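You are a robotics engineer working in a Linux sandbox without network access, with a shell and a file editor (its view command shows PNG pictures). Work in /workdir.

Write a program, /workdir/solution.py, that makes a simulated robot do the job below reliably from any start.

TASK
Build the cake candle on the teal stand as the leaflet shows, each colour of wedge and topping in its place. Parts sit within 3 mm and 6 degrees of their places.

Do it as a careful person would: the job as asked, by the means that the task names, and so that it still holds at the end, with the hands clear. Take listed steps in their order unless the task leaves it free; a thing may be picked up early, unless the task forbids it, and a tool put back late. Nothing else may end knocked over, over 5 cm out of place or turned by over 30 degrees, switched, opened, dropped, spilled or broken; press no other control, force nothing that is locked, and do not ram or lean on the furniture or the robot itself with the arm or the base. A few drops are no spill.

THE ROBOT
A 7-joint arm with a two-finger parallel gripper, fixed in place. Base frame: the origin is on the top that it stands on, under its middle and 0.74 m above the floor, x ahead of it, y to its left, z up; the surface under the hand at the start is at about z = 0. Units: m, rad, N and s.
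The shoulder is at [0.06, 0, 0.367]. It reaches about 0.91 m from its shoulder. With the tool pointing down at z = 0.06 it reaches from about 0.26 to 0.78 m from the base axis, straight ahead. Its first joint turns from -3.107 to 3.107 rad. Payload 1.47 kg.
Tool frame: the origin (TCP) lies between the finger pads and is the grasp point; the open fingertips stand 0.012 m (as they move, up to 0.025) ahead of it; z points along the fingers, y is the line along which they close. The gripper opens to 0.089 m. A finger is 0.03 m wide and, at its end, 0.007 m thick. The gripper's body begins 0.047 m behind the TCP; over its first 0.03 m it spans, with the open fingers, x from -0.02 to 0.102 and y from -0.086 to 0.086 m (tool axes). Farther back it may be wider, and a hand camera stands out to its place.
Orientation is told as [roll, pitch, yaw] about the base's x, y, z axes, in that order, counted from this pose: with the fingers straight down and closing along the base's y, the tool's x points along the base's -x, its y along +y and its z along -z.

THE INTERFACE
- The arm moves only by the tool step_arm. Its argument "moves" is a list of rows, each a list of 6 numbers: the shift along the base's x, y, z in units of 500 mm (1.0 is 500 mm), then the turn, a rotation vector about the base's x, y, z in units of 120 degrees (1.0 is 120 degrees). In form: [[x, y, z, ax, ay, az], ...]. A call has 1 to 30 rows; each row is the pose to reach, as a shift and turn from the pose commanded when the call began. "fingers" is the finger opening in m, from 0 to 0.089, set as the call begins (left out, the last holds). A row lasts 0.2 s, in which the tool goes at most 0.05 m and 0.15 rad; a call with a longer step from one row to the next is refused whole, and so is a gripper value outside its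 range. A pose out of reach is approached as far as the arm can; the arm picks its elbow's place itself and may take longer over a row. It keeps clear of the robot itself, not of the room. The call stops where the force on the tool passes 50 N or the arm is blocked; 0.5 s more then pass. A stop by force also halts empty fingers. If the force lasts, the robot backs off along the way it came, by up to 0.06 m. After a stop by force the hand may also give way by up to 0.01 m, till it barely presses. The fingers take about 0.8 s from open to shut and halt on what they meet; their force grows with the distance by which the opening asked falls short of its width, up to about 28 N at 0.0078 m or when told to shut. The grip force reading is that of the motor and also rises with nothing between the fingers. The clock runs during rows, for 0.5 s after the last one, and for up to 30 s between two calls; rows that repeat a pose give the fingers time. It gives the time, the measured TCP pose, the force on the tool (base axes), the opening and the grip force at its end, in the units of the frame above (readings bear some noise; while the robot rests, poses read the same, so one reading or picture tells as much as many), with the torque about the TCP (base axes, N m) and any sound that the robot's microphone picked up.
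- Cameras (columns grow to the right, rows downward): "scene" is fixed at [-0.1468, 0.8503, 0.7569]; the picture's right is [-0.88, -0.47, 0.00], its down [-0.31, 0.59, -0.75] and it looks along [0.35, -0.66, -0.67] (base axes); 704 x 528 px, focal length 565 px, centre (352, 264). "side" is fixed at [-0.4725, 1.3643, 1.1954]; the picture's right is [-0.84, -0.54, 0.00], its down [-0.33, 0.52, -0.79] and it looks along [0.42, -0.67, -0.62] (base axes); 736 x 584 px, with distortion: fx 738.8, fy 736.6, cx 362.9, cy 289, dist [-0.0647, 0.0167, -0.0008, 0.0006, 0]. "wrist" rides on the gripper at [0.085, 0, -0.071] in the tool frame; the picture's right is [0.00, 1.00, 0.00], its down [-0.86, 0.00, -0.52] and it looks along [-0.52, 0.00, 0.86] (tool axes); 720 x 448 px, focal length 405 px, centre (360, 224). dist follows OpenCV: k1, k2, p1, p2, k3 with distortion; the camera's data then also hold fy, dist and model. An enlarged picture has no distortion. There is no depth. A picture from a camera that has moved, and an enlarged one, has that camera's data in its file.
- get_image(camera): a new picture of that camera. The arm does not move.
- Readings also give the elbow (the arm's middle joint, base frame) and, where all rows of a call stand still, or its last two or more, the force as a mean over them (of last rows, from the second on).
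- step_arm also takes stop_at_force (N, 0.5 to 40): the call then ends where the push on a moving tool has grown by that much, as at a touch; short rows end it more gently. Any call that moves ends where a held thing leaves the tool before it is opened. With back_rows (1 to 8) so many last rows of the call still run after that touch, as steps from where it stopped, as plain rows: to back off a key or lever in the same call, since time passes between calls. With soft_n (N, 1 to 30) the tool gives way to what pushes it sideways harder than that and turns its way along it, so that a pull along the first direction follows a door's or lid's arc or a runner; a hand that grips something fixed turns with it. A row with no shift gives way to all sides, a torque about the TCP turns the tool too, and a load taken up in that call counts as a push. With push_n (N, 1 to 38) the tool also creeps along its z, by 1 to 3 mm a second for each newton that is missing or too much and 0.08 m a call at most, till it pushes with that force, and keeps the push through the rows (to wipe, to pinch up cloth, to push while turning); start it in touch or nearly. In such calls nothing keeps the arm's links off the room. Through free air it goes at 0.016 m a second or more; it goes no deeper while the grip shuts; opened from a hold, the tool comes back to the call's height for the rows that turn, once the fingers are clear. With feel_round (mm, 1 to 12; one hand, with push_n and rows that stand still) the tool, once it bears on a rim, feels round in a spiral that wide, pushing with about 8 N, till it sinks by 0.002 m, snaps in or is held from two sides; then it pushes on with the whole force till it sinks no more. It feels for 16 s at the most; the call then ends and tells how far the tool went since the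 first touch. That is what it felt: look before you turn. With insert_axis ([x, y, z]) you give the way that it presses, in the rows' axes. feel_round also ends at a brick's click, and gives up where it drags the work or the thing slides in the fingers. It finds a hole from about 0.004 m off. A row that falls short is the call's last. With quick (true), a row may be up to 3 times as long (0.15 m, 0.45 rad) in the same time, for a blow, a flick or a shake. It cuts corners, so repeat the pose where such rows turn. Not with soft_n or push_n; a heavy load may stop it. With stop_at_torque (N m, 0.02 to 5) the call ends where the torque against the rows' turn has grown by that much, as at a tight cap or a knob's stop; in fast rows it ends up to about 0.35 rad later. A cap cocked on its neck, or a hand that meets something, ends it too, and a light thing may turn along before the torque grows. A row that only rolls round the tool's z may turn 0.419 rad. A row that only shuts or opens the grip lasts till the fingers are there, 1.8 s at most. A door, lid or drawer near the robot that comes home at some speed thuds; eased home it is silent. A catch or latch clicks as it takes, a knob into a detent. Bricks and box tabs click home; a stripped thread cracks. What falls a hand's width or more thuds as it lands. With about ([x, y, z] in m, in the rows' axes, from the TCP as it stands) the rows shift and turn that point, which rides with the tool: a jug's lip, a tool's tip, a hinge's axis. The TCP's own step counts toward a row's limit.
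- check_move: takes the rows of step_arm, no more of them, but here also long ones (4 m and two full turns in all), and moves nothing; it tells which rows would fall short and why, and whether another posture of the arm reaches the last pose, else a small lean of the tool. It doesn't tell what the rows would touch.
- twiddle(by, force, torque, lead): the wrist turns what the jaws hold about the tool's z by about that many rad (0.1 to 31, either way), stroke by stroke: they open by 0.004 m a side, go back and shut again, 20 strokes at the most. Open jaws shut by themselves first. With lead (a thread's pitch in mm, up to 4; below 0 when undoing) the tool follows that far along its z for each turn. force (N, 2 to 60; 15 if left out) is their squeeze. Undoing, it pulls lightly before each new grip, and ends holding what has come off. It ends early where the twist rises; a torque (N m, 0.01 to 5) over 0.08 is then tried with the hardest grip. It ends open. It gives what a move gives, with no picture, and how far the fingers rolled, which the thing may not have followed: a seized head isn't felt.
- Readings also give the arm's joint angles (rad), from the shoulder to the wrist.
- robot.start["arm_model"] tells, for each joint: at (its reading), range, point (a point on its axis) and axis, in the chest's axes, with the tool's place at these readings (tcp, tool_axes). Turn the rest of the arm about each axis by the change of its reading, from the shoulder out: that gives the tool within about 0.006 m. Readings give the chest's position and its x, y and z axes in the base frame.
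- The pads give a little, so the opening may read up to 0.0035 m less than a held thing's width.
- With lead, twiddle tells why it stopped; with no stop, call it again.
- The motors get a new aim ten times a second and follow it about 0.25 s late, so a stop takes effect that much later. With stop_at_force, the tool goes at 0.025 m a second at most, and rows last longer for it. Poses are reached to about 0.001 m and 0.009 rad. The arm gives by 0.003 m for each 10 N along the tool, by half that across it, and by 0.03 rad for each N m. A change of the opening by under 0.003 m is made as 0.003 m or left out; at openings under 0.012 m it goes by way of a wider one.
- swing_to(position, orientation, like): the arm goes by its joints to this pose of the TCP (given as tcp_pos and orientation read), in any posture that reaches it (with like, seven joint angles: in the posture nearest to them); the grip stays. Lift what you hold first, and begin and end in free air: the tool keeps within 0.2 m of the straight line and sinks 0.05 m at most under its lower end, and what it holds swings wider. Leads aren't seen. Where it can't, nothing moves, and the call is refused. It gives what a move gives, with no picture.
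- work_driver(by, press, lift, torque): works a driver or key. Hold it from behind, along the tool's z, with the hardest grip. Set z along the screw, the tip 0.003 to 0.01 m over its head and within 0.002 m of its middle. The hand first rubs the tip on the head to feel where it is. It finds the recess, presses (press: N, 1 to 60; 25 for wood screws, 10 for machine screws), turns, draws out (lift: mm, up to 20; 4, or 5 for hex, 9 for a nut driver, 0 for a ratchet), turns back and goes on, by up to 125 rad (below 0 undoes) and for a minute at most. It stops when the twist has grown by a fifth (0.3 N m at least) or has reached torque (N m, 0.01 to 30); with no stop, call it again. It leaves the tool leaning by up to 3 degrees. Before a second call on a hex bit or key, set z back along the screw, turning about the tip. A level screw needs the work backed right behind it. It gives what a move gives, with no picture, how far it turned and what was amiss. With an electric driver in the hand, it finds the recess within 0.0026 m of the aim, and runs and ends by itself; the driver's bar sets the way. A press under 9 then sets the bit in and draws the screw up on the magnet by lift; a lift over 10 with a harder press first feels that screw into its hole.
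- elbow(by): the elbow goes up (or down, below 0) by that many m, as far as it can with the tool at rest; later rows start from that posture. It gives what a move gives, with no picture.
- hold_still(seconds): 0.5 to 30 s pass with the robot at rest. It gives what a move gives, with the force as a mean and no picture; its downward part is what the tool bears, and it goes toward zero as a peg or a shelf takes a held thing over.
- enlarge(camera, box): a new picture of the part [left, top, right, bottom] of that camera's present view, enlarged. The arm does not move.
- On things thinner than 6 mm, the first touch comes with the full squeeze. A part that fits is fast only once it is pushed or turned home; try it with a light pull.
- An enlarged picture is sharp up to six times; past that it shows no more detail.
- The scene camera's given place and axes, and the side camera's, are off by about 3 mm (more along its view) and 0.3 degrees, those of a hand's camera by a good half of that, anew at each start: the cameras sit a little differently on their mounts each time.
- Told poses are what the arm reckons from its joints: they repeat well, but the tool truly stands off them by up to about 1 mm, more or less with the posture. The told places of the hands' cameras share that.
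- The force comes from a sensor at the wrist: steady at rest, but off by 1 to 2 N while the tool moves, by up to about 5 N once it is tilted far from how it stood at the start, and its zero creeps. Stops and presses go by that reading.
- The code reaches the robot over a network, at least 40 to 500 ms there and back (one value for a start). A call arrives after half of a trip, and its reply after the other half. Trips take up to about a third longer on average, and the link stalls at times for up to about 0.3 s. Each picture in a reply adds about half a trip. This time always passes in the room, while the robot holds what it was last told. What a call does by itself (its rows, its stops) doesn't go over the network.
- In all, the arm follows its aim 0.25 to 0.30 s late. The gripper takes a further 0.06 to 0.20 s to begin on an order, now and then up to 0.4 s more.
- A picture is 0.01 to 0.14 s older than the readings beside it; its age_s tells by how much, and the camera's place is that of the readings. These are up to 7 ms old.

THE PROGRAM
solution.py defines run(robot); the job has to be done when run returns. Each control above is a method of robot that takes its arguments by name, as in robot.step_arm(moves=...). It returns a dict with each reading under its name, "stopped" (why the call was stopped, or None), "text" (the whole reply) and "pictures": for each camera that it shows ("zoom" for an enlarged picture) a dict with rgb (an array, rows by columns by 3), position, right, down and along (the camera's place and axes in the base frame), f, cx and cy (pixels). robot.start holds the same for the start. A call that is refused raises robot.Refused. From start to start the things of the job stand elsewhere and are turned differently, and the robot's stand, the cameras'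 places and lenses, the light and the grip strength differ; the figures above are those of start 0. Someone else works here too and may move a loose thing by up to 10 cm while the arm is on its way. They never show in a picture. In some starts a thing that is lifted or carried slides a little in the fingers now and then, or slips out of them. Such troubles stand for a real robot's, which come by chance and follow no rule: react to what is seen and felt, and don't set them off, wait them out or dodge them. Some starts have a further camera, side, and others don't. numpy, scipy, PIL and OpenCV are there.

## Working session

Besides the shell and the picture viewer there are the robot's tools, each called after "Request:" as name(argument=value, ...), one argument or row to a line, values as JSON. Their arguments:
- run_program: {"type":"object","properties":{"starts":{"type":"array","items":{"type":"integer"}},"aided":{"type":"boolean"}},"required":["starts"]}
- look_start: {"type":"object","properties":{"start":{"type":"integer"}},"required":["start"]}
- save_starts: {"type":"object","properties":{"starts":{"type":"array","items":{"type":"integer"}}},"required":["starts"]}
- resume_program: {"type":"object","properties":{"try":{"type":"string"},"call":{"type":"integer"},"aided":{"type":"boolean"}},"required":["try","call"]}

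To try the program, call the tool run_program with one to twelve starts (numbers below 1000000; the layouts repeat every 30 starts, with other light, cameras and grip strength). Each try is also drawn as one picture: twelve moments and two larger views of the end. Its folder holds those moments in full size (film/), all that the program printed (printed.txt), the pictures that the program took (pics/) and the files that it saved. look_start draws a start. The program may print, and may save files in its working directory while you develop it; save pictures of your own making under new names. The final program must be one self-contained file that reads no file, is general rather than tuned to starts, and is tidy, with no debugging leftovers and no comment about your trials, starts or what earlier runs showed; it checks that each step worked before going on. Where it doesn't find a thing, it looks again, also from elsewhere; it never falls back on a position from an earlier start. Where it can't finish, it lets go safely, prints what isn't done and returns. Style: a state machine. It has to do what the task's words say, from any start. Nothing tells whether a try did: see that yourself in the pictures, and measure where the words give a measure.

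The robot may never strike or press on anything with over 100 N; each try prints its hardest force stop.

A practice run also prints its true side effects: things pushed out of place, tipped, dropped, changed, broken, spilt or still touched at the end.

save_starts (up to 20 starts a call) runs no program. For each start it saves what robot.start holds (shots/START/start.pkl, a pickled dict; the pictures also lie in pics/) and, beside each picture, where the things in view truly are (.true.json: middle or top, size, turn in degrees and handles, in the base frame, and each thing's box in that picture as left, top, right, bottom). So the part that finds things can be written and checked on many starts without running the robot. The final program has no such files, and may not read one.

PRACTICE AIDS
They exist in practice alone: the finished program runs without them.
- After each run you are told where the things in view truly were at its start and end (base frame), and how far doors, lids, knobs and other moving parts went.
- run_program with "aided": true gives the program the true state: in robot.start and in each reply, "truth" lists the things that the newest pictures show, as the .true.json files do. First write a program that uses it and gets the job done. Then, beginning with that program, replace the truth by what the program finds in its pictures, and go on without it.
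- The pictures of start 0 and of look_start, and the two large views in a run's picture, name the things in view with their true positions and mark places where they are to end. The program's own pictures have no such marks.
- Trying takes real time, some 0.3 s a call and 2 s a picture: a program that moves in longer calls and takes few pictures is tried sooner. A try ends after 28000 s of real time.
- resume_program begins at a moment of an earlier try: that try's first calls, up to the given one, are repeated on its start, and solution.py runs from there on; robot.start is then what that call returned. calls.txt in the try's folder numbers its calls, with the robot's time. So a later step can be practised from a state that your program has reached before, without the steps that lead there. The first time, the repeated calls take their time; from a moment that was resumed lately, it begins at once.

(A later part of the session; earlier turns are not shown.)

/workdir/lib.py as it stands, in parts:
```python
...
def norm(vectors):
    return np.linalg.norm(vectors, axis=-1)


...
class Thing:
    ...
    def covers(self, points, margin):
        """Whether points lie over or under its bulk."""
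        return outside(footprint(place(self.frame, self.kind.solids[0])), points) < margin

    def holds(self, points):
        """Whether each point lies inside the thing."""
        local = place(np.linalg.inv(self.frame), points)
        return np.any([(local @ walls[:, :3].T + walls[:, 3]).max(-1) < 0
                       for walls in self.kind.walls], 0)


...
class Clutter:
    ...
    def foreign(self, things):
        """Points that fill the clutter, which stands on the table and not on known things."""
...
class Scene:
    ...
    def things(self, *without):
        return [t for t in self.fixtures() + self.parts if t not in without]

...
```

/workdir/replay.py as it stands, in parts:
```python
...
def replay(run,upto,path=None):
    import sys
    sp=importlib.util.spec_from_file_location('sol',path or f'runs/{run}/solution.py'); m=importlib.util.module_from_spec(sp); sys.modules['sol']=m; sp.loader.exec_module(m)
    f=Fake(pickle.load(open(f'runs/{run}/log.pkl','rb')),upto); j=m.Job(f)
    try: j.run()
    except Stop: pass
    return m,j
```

```bash
cd /workdir && cat src/m3_view.py; cat ed.py; cat tmp/wrun.sh; cat src/dev_wrap.py src/dev_drop.py
```

```text
# ---------------------------------------------------------------- pictures

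# Each colour is a line from lit to shaded in (log R/G, log G/B, log G), counted
# from the colour of the table in the same picture, with its spread about that line.
SHADES = {
    "wood": (0.030, [(-0.03, -0.06, 0.3), (0, 0, 0), (0.05, 0.12, -0.5), (0.08, 0.17, -1.2),
                     (0, 0, -1.2), (0, 0, 0)]),
    "rack": (0.025, [(0.06, 0.02, 0.15), (0.15, 0.19, -0.55), (0.2, 0.24, -1.1)]),
    "white": (0.035, [(-0.14, -0.3, 0.5), (-0.09, -0.19, 0.2), (-0.04, -0.11, -0.4),
                      (-0.11, -0.25, -0.6), (-0.11, -0.25, 0.1)]),
    "black": (0.055, [(-0.15, -0.33, -0.8), (-0.08, -0.2, -1.6), (0, -0.15, -3)]),
    "brown": (0.040, [(-0.02, -0.28, -0.3), (0.2, -0.12, -1.15), (0.27, -0.02, -1.7)]),
    "pink": (0.060, [(0.2, -0.42, 0.2), (0.42, -0.5, -0.3), (0.45, -0.3, -0.9)]),
    "yellow": (0.045, [(-0.03, 0.22, 0.35), (0.03, 0.66, 0.1), (0.09, 0.75, -0.6)]),
    "red": (0.120, [(0.75, -0.15, -0.8), (1.25, -0.3, -1.5), (1.0, 0, -2.3)]),
    "blue": (0.070, [(-0.12, -0.62, -0.5), (-0.28, -0.88, -0.9), (-0.15, -0.65, -1.8)]),
    "purple": (0.050, [(0.02, -0.6, 0.1), (0.12, -0.73, -0.3), (0.16, -0.62, -1.1)]),
    "teal": (0.045, [(-0.25, -0.28, 0.5), (-0.32, -0.26, 0.1), (-0.34, -0.2, -1.0)]),
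}
COLOURS = list(SHADES) + ["other"]
# What the sponge of a wedge may be taken for, and whether the glaze is the richer in colour.
SPONGE = {"pink": ("brown",), "brown": ("red", "rack")}
RICHER_GLAZE = {"pink": 1, "yellow": 1, "brown": -1}
SHADE_LOW = np.array([-0.8, -1.3, -3.0])
SHADE_STEP = np.array([0.0125, 0.0125, 0.1])
SHADE_CELLS = np.array([192, 192, 40])


@functools.cache
def colour_table():
    """The number of the nearest colour for each cell of the colour space."""
    scale = np.array([1, 0.75, 0.2], np.float32)
    cells = (np.indices(SHADE_CELLS).reshape(3, -1).T + 0.5) * SHADE_STEP + SHADE_LOW
    cells = cells.astype(np.float32) * scale
    least = np.full(len(cells), 5.0, np.float32)
    table = np.full(len(cells), COLOURS.index("other"), np.uint8)
    for number, (spread, line) in enumerate(SHADES.values()):
        for start, end in itertools.pairwise(np.array(line, np.float32) * scale):
            share = np.clip((cells - start) @ (end - start) / norm(end - start) ** 2, 0, 1)
            distance = norm(cells - start - share[:, None] * (end - start)) / spread
            table[distance < least] = number
            least = np.minimum(least, distance)
    return table.reshape(SHADE_CELLS)


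def label_colours(rgb):
    """The number of the colour of each pixel."""
    smooth = cv2.GaussianBlur(rgb.astype(np.float32), (0, 0), 0.8)
    red, green, blue = np.moveaxis(np.log(smooth + 4), 2, 0)
    shades = np.dstack([red - green, green - blue, green])
    some = shades[::4, ::4].reshape(-1, 3)
    wooden = np.all((some > (0.03, 0.2, 4.0)) & (some < (0.3, 0.58, 5.5)), 1)
    shades -= np.median(some[wooden], 0) if wooden.sum() > 200 else (0.15, 0.32, 5.0)
    clipped = smooth[..., 0] > 247
    shades[clipped, 0] = np.maximum(shades[clipped, 0], np.minimum(shades[clipped, 1] / 2, 0))
    cell = np.clip(((shades - SHADE_LOW) / SHADE_STEP).astype(int), 0, SHADE_CELLS - 1)
    return colour_table()[cell[..., 0], cell[..., 1], cell[..., 2]]


class View:
    """A picture of the wrist camera, with the colour of each pixel."""

    def __init__(self, picture, mount, tool, opening):
        self.tool, self.fingers = tool, fingers_at(tool, opening)
        axes = np.array([picture[name] for name in ("right", "down", "along")]).T
        self.told = pose(picture["position"], turn(turn_vector(axes)))
        self.camera = self.told @ mount
        self.focal = picture["f"]
        self.centre = np.array([picture["cx"], picture["cy"]]) - 0.5
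        self.rgb = np.ascontiguousarray(picture["rgb"])
        self.size = np.array(self.rgb.shape[1::-1])
        self.labels = label_colours(self.rgb)
        self.shielded = self.paint(self.fingers, 3) | self.paint(links_at(tool, opening), 6)

    @property
    def eye(self):
        return self.camera[:3, 3]

    def mask(self, *colours):
        return np.isin(self.labels, [COLOURS.index(c) for c in colours]).astype(np.uint8)

    def depth(self, points):
        return np.maximum((points - self.eye) @ self.camera[:3, 2], 5 * MM)

    def project(self, points):
        across = (points - self.eye) @ self.camera[:3, :2]
        return self.centre + self.focal * across / self.depth(points)[..., None]

    def rays(self, pixels):
        return (pixels - self.centre) / self.focal @ self.camera[:3, :2].T + self.camera[:3, 2]

    def on_level(self, pixels, height):
        """Where the rays through pixels meet a level."""
        rays = self.rays(pixels)
        return self.eye + rays * (height - self.eye[2]) / np.minimum(rays[..., 2:], -0.05)

    def pick(self, image, pixels):
        cell = np.clip(np.rint(pixels), 0, self.size - 1).astype(int)
        return image[cell[..., 1], cell[..., 0]]

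    def frames(self, pixels, border=3):
        return np.all((pixels > border) & (pixels < self.size - 1 - border), -1)

    def shows(self, pixels):
        """Whether pixels are in the picture and not on the hand."""
        return self.frames(pixels) & (self.pick(self.shielded, pixels) == 0)

    def hides(self, things, points):
        return screened(self.eye, things, points)

    def polygon(self, corners):
        """The corners that bound a convex piece in the picture, in order, and their pixels."""
        pixels = self.project(corners)
        order = cv2.convexHull(pixels.astype(np.float32), returnPoints=False)[:, 0]
        return corners[order], pixels[order]

    def outline(self, frame, pieces, count):
        """Points along the joint outline of convex pieces, their pixels and outward normals."""
        polygons = [self.polygon(place(frame, piece)) for piece in pieces]
        sides = [np.roll(pixels, -1, 0) - pixels for _, pixels in polygons]
        normals = [unit(side[:, ::-1] * (1, -1)) for side in sides]
        step = max(sum(norm(side).sum() for side in sides) / count, 1.0)
        found = []
        for k, (corners, _) in enumerate(polygons):
            ends = np.r_[0, np.cumsum(norm(sides[k]))]
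            along = np.interp(np.arange(step / 2, ends[-1], step), ends, np.arange(len(ends)))
            side = along.astype(int)
            points = corners[side] + (along - side)[:, None] * (
                np.roll(corners, -1, 0) - corners)[side]
            pixels = self.project(points)
            free = np.ones(len(points), bool)
            for other, (_, bounds) in enumerate(polygons):
                if other != k:
                    free &= (pixels @ normals[other].T
                             - np.sum(bounds * normals[other], 1)).max(1) > 0.7
            found.append((points[free], pixels[free], normals[k][side][free]))
        return [np.concatenate(column) for column in zip(*found)]

    def paint(self, things, margin):
        """A mask of the pixels that the things cover."""
        image = np.zeros(self.labels.shape, np.uint8)
        for thing in things:
            for solid in thing.kind.solids:
                pixels = self.polygon(place(thing.frame, solid))[1]
                cv2.fillConvexPoly(image, np.clip(pixels, -3e4, 3e4).round().astype(np.int32), 1)
        return cv2.dilate(image, np.ones((2 * margin + 1,) * 2))


# ---------------------------------------------------------------- fitting shapes to pictures

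ARM_ERROR = 0.7 * MM        # how far two views may disagree
SHAPE_ERROR = 0.3 * MM      # how far an outline may lie from its model's
# How many degrees a part may pitch, roll and spin between the pads.
LOOSENESS = {"wedge": (3.5, 0.3, 0.5), "candle": (2.5, 0.3, 0.5), "topping": (1, 2, 2),
             "flower": (2, 0.3, 8)}


def match(kind, frame, views, others=(), shifts=np.zeros((1, 3)), slack=1.5 * MM):
    """For each shift of a frame and each view: the share of the outline that is in sight,
    and how much more of the kind's colour lies just inside it than just outside."""
    middle = place(frame, kind.middle)
    sights, scores = np.zeros((2, len(shifts), len(views)))
    sponge = ("white", *SPONGE.get(kind.colour, ())) if kind.tumbled(frame) else ()
    numbers = [COLOURS.index(colour) for colour in (kind.colour, *sponge)]
    inset = 5 if sponge and kind.family == "candle" else 1      # its rim takes the table's colour
    for k, view in enumerate(views):
        gap = max(slack * view.focal / view.depth(middle), 1.5)
        moves = (view.project(middle + shifts) - view.project(middle))[:, None]
        shares = []
        for pieces, side in ((kind.coat(frame), -inset), (kind.solids, 1)):
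            points, pixels, normals = view.outline(frame, pieces, 60)
            samples = pixels + side * gap * normals + moves
            seen = view.shows(samples) & ~view.hides(others, points)
            if side > 0:
                alike = [other for other in others if other.kind.colour == kind.colour]
                seen &= ~view.hides(alike, view.on_level(pixels + gap * normals, 0))
            coloured = np.isin(view.pick(view.labels, samples),
                               numbers[:1] if side > 0 else numbers)
            shares.append((coloured & seen).sum(1) / (seen.sum(1) + 1))
            if side < 0:
                sights[:, k] = seen.sum(1) / max(len(points), 1)
        scores[:, k] = shares[0] - shares[1]
    return sights, scores


def agreement(sights, scores):
    """One score for all views, which is lower where little was in sight."""
    return np.sum(sights * scores, -1) / np.maximum(sights.sum(-1) + 0.05, 0.7)


def best_match(kind, frames, views, others, shifts, **options):
    """The shifted frame that agrees best with the views, and its score."""
    scores = np.array([agreement(*match(kind, frame, views, others, shifts, **options))
                       for frame in frames])
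    best = np.argmax(scores.max(1))
    plateau = scores[best] > scores[best].max() - 0.02
    return shifted(frames[best], shifts[plateau].mean(0)), scores[best].max()


def features(thing, view):
    """Where a thing should show edges: points, their pixels, the edges' normals in the
    picture, and which of them are on its outline."""
    kind, rotation = thing.kind, thing.frame[:3, :3]
    found = [view.outline(thing.frame, kind.coat(thing.frame), 160)]
    if (view.eye - thing.middle) @ rotation[:, 2] > 0:
        found += [view.outline(thing.frame, [hole], 20) for hole in kind.holes]
    if kind.lines is not None and view.depth(thing.middle) < 0.2 + 0.2 * kind.tumbled(thing.frame):
        points = place(thing.frame, kind.lines[:, 0])
        facing = np.sum(unit(view.eye - points) * (kind.lines[:, 2] @ rotation.T), 1) > 0.25
        pixels = view.project(points)
        along = unit(view.project(points + MM * kind.lines[:, 1] @ rotation.T) - pixels)
        found.append((points[facing], pixels[facing], along[facing, ::-1] * (1, -1)))
    points, pixels, normals = (np.concatenate(column) for column in zip(*found))
    return points, pixels, normals, np.arange(len(points)) < len(found[0][0])


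def edges(thing, view, others, reach):
    """Colour edges near a thing's features: the points, how many pixels each moves across
    its edge for a shift in space and for a swelling, how far off the edge is and how clear."""
    points, pixels, normals, outer = features(thing, view)
    seen = view.frames(pixels, 6) if thing in view.fingers else view.shows(pixels)
    seen &= ~view.hides(others, points)
    if seen.sum() < 8:
        return np.zeros((0, 3)), np.zeros((0, 3)), np.zeros(0), np.zeros(0), np.zeros(0)
    points, pixels, normals, outer = points[seen], pixels[seen], normals[seen], outer[seen]
    offsets = span(reach + 1.5, 0.5)
    samples = pixels[:, None] + offsets[:, None] * normals[:, None]
    beside = normals[:, None, ::-1] * (1, -1)
    profile = sum(cv2.remap(view.rgb, (samples + k * beside).astype(np.float32), None,
                            cv2.INTER_LINEAR).astype(float) for k in (-1, 0, 1)) / 3
    change = profile[:, 4:] - profile[:, :-4]
    contrast = norm(change - 0.6 * change.mean(2, keepdims=True))
    offsets = offsets[2:-2]
    peaks = (contrast[:, 1:-1] >= contrast[:, :-2]) & (contrast[:, 1:-1] > contrast[:, 2:])
    merit = peaks * np.sqrt(contrast[:, 1:-1]) * np.exp(-0.5 * (offsets[1:-1] / reach) ** 2)
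    rows, peak = np.arange(len(points)), merit.argmax(1) + 1
    before, top, after = (contrast[rows, peak + k] for k in (-1, 0, 1))
    offset = offsets[peak] + 0.25 * np.clip(
        (after - before) / np.maximum(2 * top - before - after, 1e-6), -1, 1)
    clear = np.clip((top - 4) / 12, 0, 1) * (merit.max(1) > 0)
    outward = np.sum(normals * (pixels - view.centre), 1, keepdims=True)
    slopes = np.hstack([view.focal * normals, -outward]) @ view.camera[:3, :3].T
    depth = view.depth(points)
    return points, slopes / depth[:, None], outer * view.focal / depth, offset, clear


def robust_step(slopes, offsets, weights, so_far):
    """Least squares that heeds outliers little, for unknowns of unit spread."""
    step, trust = np.zeros(len(so_far)), weights
    for spread in (1.5, 1.0, 0.7, 0.7):
        trust = weights / (1 + ((offsets - slopes @ step) / spread) ** 2)
        weighted = slopes.T * trust
        step = np.linalg.solve(weighted @ slopes + np.eye(len(step)), weighted @ offsets - so_far)
    return step, trust


def freedom(shifts=(), turns=()):
    """The motions a fit may make, each as long as it is likely."""
    return np.array([np.r_[s, 0, 0, 0] for s in shifts] + [np.r_[0, 0, 0, t] for t in turns]).T


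def refine(things, views, others, motions):
    """Moves things as one body onto the edges in the views, above all the first; tells what
    share of their features found an edge."""
    starts, centre = [thing.frame for thing in things], things[0].middle
    amounts = np.zeros(motions.shape[1])
    for reach in (4, 3, 2.5, 2.5):
        found, errors = [], []
        for view, thing in itertools.product(views, things):
            points, slopes, swells, offsets, clear = edges(
                thing, view, [t for t in (*others, *things) if t is not thing], reach)
            found.append((np.hstack([slopes, np.cross(points - things[0].middle, slopes)]),
                          offsets, clear))
            errors.append(np.c_[ARM_ERROR * (view is not views[0]) * slopes, SHAPE_ERROR * swells])
        slopes, offsets, clear = (np.concatenate(column) for column in zip(*found))
        step, trust = robust_step(np.hstack([slopes @ motions, block_diag(*errors)]), offsets,
                                  0.3 * clear, np.r_[amounts, np.zeros(4 * len(errors))])
        amounts += step[:len(amounts)]
        for thing, start in zip(things, starts):
            thing.frame = twist(start, centre, motions @ amounts)
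    return trust.sum() / 0.3 / max(len(trust), 30)


def refine_best(things, views, others, motions, starts):
    """Like refine, but begun after each of several motions; keeps the fit that comes out best."""
    fits = []
    for start in starts:
        copies = [Thing(t.kind, twist(t.frame, things[0].middle, start)) for t in things]
        quality = refine(copies, views, others, motions)
        fits.append((quality - 15 * norm(start[:3]) - 0.04 * start[3:].any(), quality, copies))
    _, quality, copies = max(fits, key=lambda fit: fit[0])
    for thing, copy in zip(things, copies):
        thing.frame = copy.frame
    return quality


def fit_held(part, view):
    """Finds how a part has slid and turned between the pads; tells how well it then fits."""
    closing = view.tool[:3, 1]
    level = unit(np.cross(closing, EZ))
    up = np.cross(level, closing)
    pitch, roll, spin = LOOSENESS[part.kind.family]
    motions = freedom((0.9 * MM * level, 1.2 * MM * up, 0.3 * MM * closing),
                      (pitch * DEG * closing, roll * DEG * level, spin * DEG * up))
    turns = [np.zeros(3)] + [way * 2 * spread * DEG * axis for way in (1, -1)
                             for spread, axis in ((pitch, closing), (spin, up)) if spread > 2]
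    starts = [np.r_[(aside * level - sink * up) * MM, twirl] for aside, sink, twirl
              in itertools.product((0, 1.8, -1.8), (0, 2.5, -2.5, 5, 7.5), turns)]
    return refine_best([part], [view], view.fingers, motions, starts)


def calibrate(views):
    """How the camera truly sits on the hand, from the outline of the fingers in the views."""
    spreads = np.array([1.5, 1.5, 3, 2, 2, 2]) * MM

    def remount(amounts):
        mount = twist(np.eye(4), np.zeros(3), amounts * spreads)
        for view in views:
            view.camera = view.told @ mount
        return mount

    def finger_edges(view, finger, reach):
        points, slopes, _, offsets, clear = edges(finger, view, (), reach)
        clear *= place(np.linalg.inv(finger.frame), points)[:, 2] > -0.03
        moved = np.hstack([slopes @ view.told[:3, :3],
                           np.cross(points - view.eye, slopes) @ view.told[:3, :3]])
        return -moved * spreads, offsets, 0.1 * clear

    fits = []
    for depth in (0, -1.7, 1.7):
        amounts = np.r_[depth * EZ, 0, 0, 0]
        for reach in (14, 10, 6, 4, 3, 2):
            remount(amounts)
            found = [finger_edges(view, finger, reach) for view in views for finger in view.fingers]
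            step, trust = robust_step(*map(np.concatenate, zip(*found)), amounts)
            amounts += step
        fits.append((trust.sum(), amounts))
    return remount(max(fits, key=lambda fit: fit[0])[1])
def sub(p,*pairs):
    p='/workdir/src/'+p; s=open(p).read()
    for a,b in zip(pairs[::2],pairs[1::2]):
        assert a in s,(p,a[:80]); s=s.replace(a,b)
    open(p,'w').write(s)
def cut(p,start,end,new):
    p='/workdir/src/'+p; s=open(p).read(); a=s.index(start); b=s.index(end,a) if end else len(s)
    open(p,'w').write(s[:a]+new+s[b:])
export OMP_NUM_THREADS=1; cd /workdir; (python3 tmp/wtest.py 0 & python3 tmp/wtest.py 1; wait); python3 - <<'F'
import pickle,numpy as np
R=sum((pickle.load(open(f'tmp/wres{k}.pkl','rb')) for k in (0,1)),[])
for cat in ('cake','table','tumbled'):
  for br in (1,0):
    X=[r for r in R if r[1]==cat and ('brown' in r[2])==br]; B=[r[4] for r in X if r[4]]
    print(cat,'brown' if br else 'other',len(X),'| fallen: right %d, right&near %d, &accepted %d'%(sum(r[3][0] for r in X),sum(r[3][0] and r[3][1]<8 for r in X),sum(r[3][0] and r[3][1]<8 and r[3][2]>.5 for r in X)),'| guess: right %d, <2.5mm %d, median %.1f'%(sum(b[0] for b in B),sum(b[1]<2.5 for b in B),np.median([b[1] for b in B])) if B else '')
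F


# ================= dev only
import pickle as _pk, time as _time, traceback as _tb
_TRUE={'pink wax cake wedge':'pink wedge','brown wax cake wedge':'brown wedge','yellow wax cake wedge':'yellow wedge','wax strawberry':'strawberry','wax blueberry':'blueberry','wax cream swirl':'cream swirl','cream centre candle':'candle','purple wax flower':'flower','topping rack':'rack','leaflet':'leaflet'}
_T={'truth':[],'out':None,'n':0,'pic':0,'t0':_time.process_time()}
def _name(t): return 'stand' if 'stand' in t['name'] else _TRUE.get(t['name'])
def _fmt(x):
    if isinstance(x,Thing):
        c=place(x.frame,(x.kind.corners.min(0)+x.kind.corners.max(0))/2)
        s='<%s %s t%.0f y%.0f'%(x.kind.name,np.round(c*1000).astype(int).tolist(),tilt_of(x.frame)/DEG,(yaw_of(x.frame) if x.upright else bearing(x.frame[:3,2]))/DEG)
        if x.kind.family=='wedge' and not x.upright: s+=' up%s'%np.round(x.frame[2,:3],1).tolist()
        T=[t for t in _T['truth'] if _name(t)==x.kind.name]
        if T:
            t=min(T,key=lambda t:norm(t['centre']-c)); s+=' ERR %s t%.0f'%(np.round((c-t['centre'])*1000,1).tolist(),t['tilt'])
            if x.kind.turns or x.kind.family in('stand','leaflet'): s+=' dy%.1f'%(wrap(yaw_of(x.frame)-t['yaw']*DEG,2*np.pi/(x.kind.turns or 1))/DEG)
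        return s+'>'
    if isinstance(x,Transfer):
        G=x.goal.frame@x.grasp
        return '<cost%.1f w%.0f op%.0f way%.0f place%.0f goal %s t%.0f drop%.1f>'%(x.cost,x.width*1e3,x.opening*1e3,np.arccos(x.way[2]/norm(x.way))/DEG,180-tilt_of(G)/DEG,np.round(x.goal.frame[:3,3]*1e3).astype(int).tolist(),tilt_of(x.goal.frame)/DEG,x.goal.drop*1e3)
    if isinstance(x,np.ndarray): return str(np.round(x,2 if x.dtype!=bool else 0).tolist()) if x.dtype!=bool else str(x.tolist())
    if isinstance(x,(float,np.floating)): return '%.2f'%x
    return str(x)
def D(*a):
    if a[0]=='held' and 'log' in _T: _T['log'][_T['last']][2]['held']=(a[2].kind.name,a[2].frame.copy())
    if _T['out']: _T['out'].write('%4d p%-3d %5.0fs '%(_T['n'],_T['pic'],_time.process_time()-_T['t0'])+' '.join(map(_fmt,a))+'\n'); _T['out'].flush()
class _Rec:
    def __init__(s,r):
        s._r=r; s.Refused=r.Refused; s.start={k:v for k,v in r.start.items() if k!='truth'}; s.log=[('start',{},s._slim(r.start))]
    def _slim(s,r):
        r=dict(r)
        if r.get('pictures'): r['pictures']={k:{a:(cv2.imencode('.png',b)[1] if a=='rgb' else b) for a,b in p.items()} for k,p in r['pictures'].items()}
        return r
    def __getattr__(s,name):
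        def call(**kw):
            _T['n']+=1
            try: r=getattr(s._r,name)(**kw)
            except s.Refused as e: s.log.append((name,kw,str(e))); D('REFUSED',name,e); raise
            s.log.append((name,kw,s._slim(r)))
            if r.get('pictures'): _T['pic']+=1; _T['truth']=r.get('truth') or []; _T['last']=len(s.log)-1; _T['log']=s.log
            if r.get('stopped') and not(kw.get('stop_at_force')): D('STOPPED',name,r['stopped'])
            return {k:v for k,v in r.items() if k!='truth'}
        return call
_run=run
def run(robot):
    _T['out']=open('trace.txt','w'); rec=_Rec(robot)
    try: _run(rec)
    except Exception: D(_tb.format_exc()); print(_tb.format_exc()[-600:])
    finally:
        try:
            for cam in ('scene','wrist'): rec.get_image(camera=cam)
        except Exception: pass
        _pk.dump(rec.log,open('log.pkl','wb'))


# ================= dev only: let a part fall from the hand to practise the recovery
_Job=Job
class Job(_Job):
    def __init__(s,robot):
        super().__init__(robot)
        s.rng=np.random.default_rng(int(abs(s.arm.tool[:3,3].sum())*1e6)+DROP_SEED); s.lifts={}
        s.drops=DROP_PLAN(s.rng)
    def carry(s):
        fam=s.part.kind.family
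        if s.landings==0 and s.diversions==0 and s.slot:
            s.lifts[fam]=s.lifts.get(fam,0)+1
            if (fam,s.lifts[fam]) in s.drops and s.holding():
                a=s.arm.aim; b=shifted(s.landing(),s.transfer.goal.hover*EZ)
                for _ in range(40):
                    f=s.rng.uniform(0.15,DROP_FAR); t=s.rng.uniform(35 if fam=='candle' else 15,70)*DEG
                    g=pose(a[:3,3]*(1-f)+b[:3,3]*f+s.rng.uniform(0.0,0.04)*EZ,turn(t*heading(s.rng.uniform(0,6.3)))@a[:3,:3])
                    j,good=s.arm.kinematics.solve(g[None])
                    if good[0] and s.obstacles(s.part).posture_room(j,0.089,place(s.held,s.part.kind.cloud[::6]))[0]>12*MM and s.travel(g):
                        D('DROP',fam,f,t/DEG); s.arm.fingers(FULLY_OPEN); s.arm.slide(s.arm.aim,rests=4)
                        return s.lose_part()
                    if not s.holding(): return s.lose_part()
        return super().carry()
DROP_SEED=1; DROP_FAR=0.8
def DROP_PLAN(r): return {('wedge',int(r.integers(1,4))),('wedge',int(r.integers(5,8))),('candle',1)}
```

```bash
cd /workdir && cat replay.py && cat st.py && ls runs | tail -30 && python3 st.py 025_start348 'found|relocate.*brown|STOPPED|TOUCHED|gone|stirred' | tail -60
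```

```text
"""replay(run, upto): runs that try's own solution.py against its log till call upto; returns (module, job)"""
import pickle,importlib.util,cv2,numpy as np
class Stop(Exception): pass
class Fake:
    class Refused(Exception): pass
    def __init__(s,log,upto): s.log=log; s.n=0; s.upto=upto; s.start=s._fat(log[0][2])
    def _fat(s,r):
        r=dict(r)
        if r.get('pictures'): r['pictures']={k:{**p,'rgb':cv2.imdecode(p['rgb'],1)} for k,p in r['pictures'].items()}
        return r
    def __getattr__(s,name):
        def call(**kw):
            s.n+=1
            if s.n>s.upto: s.last=(name,kw); raise Stop
            n,k,r=s.log[s.n]; assert n==name,(s.n,n,name)
            if isinstance(r,str): raise s.Refused(r)
            return s._fat(r)
        return call
def replay(run,upto,path=None):
    import sys
    sp=importlib.util.spec_from_file_location('sol',path or f'runs/{run}/solution.py'); m=importlib.util.module_from_spec(sp); sys.modules['sol']=m; sp.loader.exec_module(m)
    f=Fake(pickle.load(open(f'runs/{run}/log.pkl','rb')),upto); j=m.Job(f)
    try: j.run()
    except Stop: pass
    return m,j
"""st.py RUN regex [a b]: compact trace grep"""
import sys,re,glob
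r=glob.glob(f'runs/{sys.argv[1]}')[0]; a,b=(int(sys.argv[3]),int(sys.argv[4])) if len(sys.argv)>3 else (0,1e9); last=None
for l in open(r+'/trace.txt'):
    m=re.match(r'\s*(\d+) (p\d+) +\d+s (.*)',l)
    if not m: print(l.rstrip()[:200]); continue
    s=m[3].replace(', ',',').replace('cream swirl','sw').replace('strawberry','str').replace('blueberry','blu').replace(' wedge','').replace(' drop0.0','').replace(' way0','')
    if a<=int(m[1])<=b and re.search(sys.argv[2],s) and s!=last: print(m[1],s[:190]); last=s
022_start232
022_start233
022_start234
022_start235
022_start236
022_start237
022_start238
022_start239
023_start222
023_start228
024_start240
024_start241
024_start242
024_start243
024_start244
024_start245
024_start252
024_start258
025_start246
025_start247
025_start248
025_start249
025_start250
025_start251
025_start253
025_start254
025_start288
025_start318
025_start348
025_start378
1147 relocate 2 0.94 0.92 1 <brown [286,-360,23] t0 y-17 ERR [0.3,-0.9,-0.5] t0 dy-0.1>
1160 relocate 1 0.94 0.94 1 <brown [289,-360,23] t0 y163 ERR [0.3,-0.3,-0.5] t0 dy-0.3>
1163 relocate 2 0.96 0.94 1 <brown [289,-360,23] t0 y163 ERR [0.2,-0.5,-0.5] t0 dy-0.3>
1176 relocate 1 0.94 0.94 1 <brown [289,-359,23] t0 y-107 ERR [0.7,-1.5,-0.5] t0 dy0.9>
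1179 relocate 2 0.94 0.92 1 <brown [289,-359,23] t0 y-107 ERR [0.6,-1.3,-0.5] t0 dy0.8>
1192 relocate 1 0.94 0.94 1 <brown [289,-361,23] t0 y-17 ERR [0.6,-0.9,-0.5] t0 dy-0.1>
1195 relocate 2 0.96 0.94 1 <brown [288,-361,23] t0 y-17 ERR [0.2,-1.0,-0.5] t0 dy0.1>
1208 relocate 1 0.94 0.94 1 <brown [287,-361,23] t0 y-17 ERR [0.2,-1.5,-0.5] t0 dy0.5>
1211 relocate 2 0.96 0.94 1 <brown [287,-360,23] t0 y-18 ERR [0.4,-1.3,-0.5] t0 dy0.5>
1224 relocate 1 0.94 0.94 1 <brown [289,-360,23] t0 y163 ERR [0.2,-0.4,-0.5] t0 dy0.6>
1227 relocate 2 0.96 0.94 1 <brown [289,-360,23] t0 y163 ERR [0.0,-0.4,-0.5] t0 dy0.6>
1240 relocate 1 0.94 0.94 1 <brown [289,-359,23] t0 y-108 ERR [0.6,-0.2,-0.5] t0 dy0.3>
1244 found <brown [177,330,71] t94 y34 up[1.0,-0.0,-0.1] ERR [-324.1,551.8,17.2] t0 dy96.5>
1247 relocate 2 0.50 0.55 0.05 <brown [200,309,60] t131 y43 up[0.5,-0.5,-0.7] ERR [-301.2,531.4,6.1] t0 dy62.6>
1247 relocate 1 0.37 0.37 0.01 <brown [214,305,67] t55 y-15 up[0.8,-0.1,0.6] ERR [-287.1,527.2,13.0] t0 dy-105.9>
1250 relocate 2 0.54 0.58 0.05 <brown [220,293,56] t43 y-48 up[-0.2,0.6,0.7] ERR [-280.6,515.1,2.4] t0 dy104.5>
1250 relocate 1 0.69 0.69 0.04 <brown [222,303,55] t97 y-141 up[-1.0,0.3,-0.1] ERR [-278.6,524.9,0.8] t0 dy50.4>
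1254 relocate 3 0.53 0.26 0.02 <brown [207,286,32] t130 y-170 up[0.6,-0.5,-0.6] ERR [-293.6,508.1,-22.1] t0 dy-148.2>
1254 relocate 1 0.56 0.56 0.03 <brown [257,373,21] t90 y140 up[0.5,-0.9,-0.0] ERR [-244.3,595.1,-33.1] t0 dy125.3>
1258 relocate 2 0.54 0.19 0.00 <brown [242,385,24] t90 y-28 up[1.0,0.0,0.0] ERR [-258.6,606.9,-30.0] t0 dy-133.0>
1258 relocate 1 0.25 0.25 0.03 <brown [232,382,21] t90 y117 up[0.5,0.9,0.0] ERR [-269.1,604.3,-33.1] t0 dy-78.1>
1262 found <brown [288,-360,23] t0 y-108 ERR [-0.1,-0.7,-0.5] t0 dy0.1>
1265 relocate 2 0.95 0.94 1 <brown [288,-359,23] t0 y-108 ERR [0.1,-0.3,-0.5] t0 dy0.1>
1278 relocate 1 0.94 0.94 1 <brown [288,-359,23] t0 y-138 ERR [-0.3,-0.5,-0.5] t0 dy0.2>
1281 relocate 2 0.96 0.94 1 <brown [288,-359,23] t0 y-138 ERR [-0.2,-0.3,-0.5] t0 dy0.2>
1294 relocate 1 0.94 0.94 1 <brown [288,-360,23] t0 y-18 ERR [0.3,-1.9,-0.5] t0 dy-0.1>
1297 relocate 2 0.96 0.94 1 <brown [288,-360,23] t0 y-18 ERR [0.3,-2.0,-0.5] t0 dy-0.0>
1310 relocate 1 0.94 0.94 1 <brown [288,-360,23] t0 y131 ERR [0.8,-0.4,-0.5] t0 dy0.2>
1313 relocate 2 0.96 0.94 1 <brown [288,-360,23] t0 y131 ERR [0.8,-0.4,-0.5] t0 dy0.2>
1326 relocate 1 0.94 0.94 1 <brown [288,-360,23] t0 y71 ERR [1.1,-1.5,-0.5] t0 dy0.0>
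1329 relocate 2 0.96 0.94 1 <brown [288,-360,23] t0 y71 ERR [1.2,-1.4,-0.5] t0 dy0.0>
1342 relocate 1 0.94 0.94 1 <brown [288,-360,23] t0 y71 ERR [0.8,-1.4,-0.5] t0 dy-0.0>
1345 relocate 2 0.96 0.94 1 <brown [288,-360,23] t0 y71 ERR [0.7,-1.5,-0.5] t0 dy-0.0>
1358 relocate 1 0.94 0.94 1 <brown [288,-360,23] t0 y-19 ERR [0.0,-1.5,-0.5] t0 dy-0.1>
1361 relocate 2 0.96 0.94 1 <brown [288,-360,23] t0 y-19 ERR [0.1,-1.6,-0.5] t0 dy-0.1>
1374 relocate 1 0.94 0.94 1 <brown [288,-360,23] t0 y130 ERR [0.8,-0.4,-0.5] t0 dy0.4>
1377 relocate 2 0.96 0.94 1 <brown [288,-361,23] t0 y130 ERR [0.9,-0.7,-0.5] t0 dy0.5>
1390 relocate 1 0.94 0.94 1 <brown [288,-360,23] t0 y-110 ERR [0.4,-0.9,-0.5] t0 dy0.1>
1393 relocate 2 0.96 0.94 1 <brown [288,-360,23] t0 y-110 ERR [0.2,-0.9,-0.5] t0 dy0.1>
1406 relocate 1 0.94 0.94 1 <brown [288,-361,23] t0 y160 ERR [0.1,-0.5,-0.5] t0 dy-0.2>
1409 relocate 2 0.96 0.94 1 <brown [288,-360,23] t0 y160 ERR [0.1,-0.5,-0.5] t0 dy-0.2>
1422 relocate 1 0.94 0.94 1 <brown [288,-361,23] t0 y129 ERR [0.6,-0.6,-0.5] t0 dy0.2>
1425 relocate 2 0.96 0.94 1 <brown [287,-361,23] t0 y129 ERR [0.5,-0.7,-0.5] t0 dy0.2>
1438 relocate 1 0.94 0.94 1 <brown [288,-360,23] t0 y99 ERR [0.8,-1.1,-0.5] t0 dy0.1>
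1441 relocate 2 0.96 0.94 1 <brown [288,-360,23] t0 y99 ERR [0.7,-1.2,-0.5] t0 dy0.1>
1454 relocate 1 0.94 0.94 1 <brown [287,-360,23] t0 y69 ERR [1.3,-1.3,-0.5] t0 dy0.2>
1495 found <brown [607,-103,91] t104 y148 up[0.9,-0.3,-0.2] ERR [105.8,118.8,37.3] t0 dy167.2>
1499 relocate 2 0.14 0.12 0.11 <brown [559,-163,21] t90 y139 up[0.5,0.9,0.0] ERR [57.5,59.3,-33.1] t0 dy-56.4>
1499 relocate 1 0.05 0.05 0.07 <brown [570,-162,21] t90 y-39 up[0.5,-0.9,0.0] ERR [68.6,59.9,-33.1] t0 dy-53.7>
1502 found <brown [502,-224,53] t0 y-75 ERR [1.1,-2.2,-0.8] t0 dy0.1>
1505 relocate 2 0.75 0.92 1 <brown [502,-222,53] t0 y-75 ERR [1.2,-0.4,-1.0] t0 dy-0.4>
1508 relocate 2 0.93 0.89 1 <brown [501,-223,54] t0 y-75 ERR [0.4,-1.1,-0.4] t0 dy-0.1>
1511 relocate 3 0.92 0.90 1 <brown [503,-223,54] t0 y-75 ERR [1.8,-1.2,-0.5] t0 dy0.1>
1514 relocate 4 0.92 0.86 1 <brown [501,-222,53] t0 y-75 ERR [0.0,-0.2,-1.2] t0 dy0.4>
1517 relocate 4 0.93 0.92 1 <brown [503,-223,53] t0 y-75 ERR [1.7,-0.8,-0.5] t0 dy0.0>
1520 relocate 5 0.93 0.87 1 <brown [501,-222,53] t0 y-75 ERR [0.5,-0.3,-0.7] t0 dy0.0>
1638 found <brown [283,-364,24] t0 y64 ERR [0.4,-2.6,-0.5] t0 dy0.4>
1641 relocate 2 0.89 0.92 1 <brown [282,-361,24] t0 y65 ERR [-0.6,-0.2,-0.5] t0 dy0.9>
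1656 relocate 1 0.76 0.76 1 <brown [478,-135,54] t0 y105 ERR [1.6,-1.6,-0.4] t0 dy0.2>
1718 REFUSED swing_to it found no way there; nothing moved
```

```bash
cd /workdir && cat > tmp/d348.py <<'E'
import sys; sys.path.insert(0,'/workdir')
from replay import replay
import numpy as np, pickle
m,j=replay('025_start348',1244)
sc=j.scene
p=sc.parts[-1]; print(p.kind.name,p.middle)
F=sc.clutter.foreign(sc.things(p))
allp=sc.clutter.points.reshape(-1,3)
near=allp[np.linalg.norm(allp-p.middle,axis=1)<0.07]
print(p.holds(F).sum(), p.holds(near).sum(), p.covers(F,0).sum())
pickle.dump((F,),open('tmp/F348.pkl','wb'))
E
time python3 tmp/d348.py
```

```text
Still running in the background as job /tmp/bash_jobs.1000/951d5310c3ad (pid 12528).
```

```bash
cd /workdir && python3 st.py 025_start348 '.' 1090 1146 | cut -c1-170 | head -70
```

```text
1090 held 0.59 <brown [288,-361,83] t0 y-138 ERR [-0.5,-1.2,-1.0] t0 dy0.4> [-0.64,0.19,0.61] 0.28
1090 room 15.00
1090 -- SET_DOWN
1093 short -0.74 [0.59,-0.57,-0.74]
1093 -- RELEASE
1095 -- CHECK
1096 merit 0.79
1096 relocate 1 0.94 0.94 1 <brown [289,-360,23] t0 y-137 ERR [0.3,-1.0,-0.5] t0 dy0.7>
1096 -- CHOOSE
1096 plan <brown [289,-360,23] t0 y-137 ERR [0.3,-1.0,-0.5] t0 dy0.7> 2 None <cost0.4 w66 op82 place0 goal [288,-360,0] t0>
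1096 -- APPROACH
1099 merit 0.80
1099 relocate 2 0.96 0.94 1 <brown [289,-360,23] t0 y-137 ERR [0.2,-1.1,-0.5] t0 dy0.7>
1099 merit 0.50
1099 near True room 15.00
1099 -- GRIP
1103 grip 66.00 65.79 [0.01,0.27,0.04]
1104 -- CARRY
1106 held 0.57 <brown [288,-360,83] t0 y-167 ERR [-1.2,-1.2,-0.3] t0 dy-0.2> [-0.83,0.4,0.11] 0.25
1106 room 15.00
1106 -- SET_DOWN
1109 short -0.16 [0.49,-0.33,-0.16]
1109 -- RELEASE
1111 -- CHECK
1112 merit 0.80
1112 relocate 1 0.94 0.94 1 <brown [290,-360,23] t0 y-167 ERR [-0.1,-1.1,-0.5] t0 dy-0.3>
1112 -- CHOOSE
1112 plan <brown [290,-360,23] t0 y-167 ERR [-0.1,-1.1,-0.5] t0 dy-0.3> 2 None <cost0.4 w66 op82 place0 goal [288,-360,0] t0>
1112 -- APPROACH
1115 merit 0.81
1115 relocate 2 0.96 0.94 1 <brown [290,-360,23] t0 y-167 ERR [-0.3,-1.2,-0.5] t0 dy-0.3>
1115 near True room 15.00
1115 -- GRIP
1119 grip 66.00 65.79 [0.09,-0.7,0.14]
1120 -- CARRY
1122 held 0.54 <brown [289,-361,83] t1 y-17 ERR [1.4,-1.1,-0.3] t0 dy0.0> [-1.58,-0.14,0.24] 0.72
1122 room 15.00
1122 -- SET_DOWN
1125 short 0.10 [-0.12,0.09,0.1]
1125 -- RELEASE
1127 -- CHECK
1128 merit 0.79
1128 relocate 1 0.94 0.94 1 <brown [287,-360,23] t0 y-17 ERR [0.1,-0.9,-0.5] t0 dy-0.1>
1128 -- CHOOSE
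1128 plan <brown [287,-360,23] t0 y-17 ERR [0.1,-0.9,-0.5] t0 dy-0.1> 2 None <cost0.4 w66 op82 place0 goal [288,-360,0] t0>
1128 -- APPROACH
1131 merit 0.80
1131 relocate 2 0.95 0.92 1 <brown [287,-360,23] t0 y-17 ERR [-0.0,-0.9,-0.5] t0 dy-0.1>
1131 near True room 15.00
1131 -- GRIP
1135 grip 66.00 65.79 [0.06,0.79,0.94]
1136 -- CARRY
1138 held 0.56 <brown [289,-361,83] t0 y-17 ERR [1.4,-1.8,-0.3] t0 dy-0.1> [-1.36,-0.12,0.52] 0.19
1138 room 15.00
1138 -- SET_DOWN
1141 short -0.55 [0.09,-0.03,-0.55]
1141 -- RELEASE
1143 -- CHECK
1144 merit 0.78
1144 relocate 1 0.94 0.94 1 <brown [287,-360,23] t0 y-17 ERR [1.0,-0.5,-0.5] t0 dy-0.0>
1144 -- CHOOSE
1144 plan <brown [287,-360,23] t0 y-17 ERR [1.0,-0.5,-0.5] t0 dy-0.0> 2 None <cost0.4 w66 op82 place0 goal [288,-360,0] t0>
1144 -- APPROACH
```

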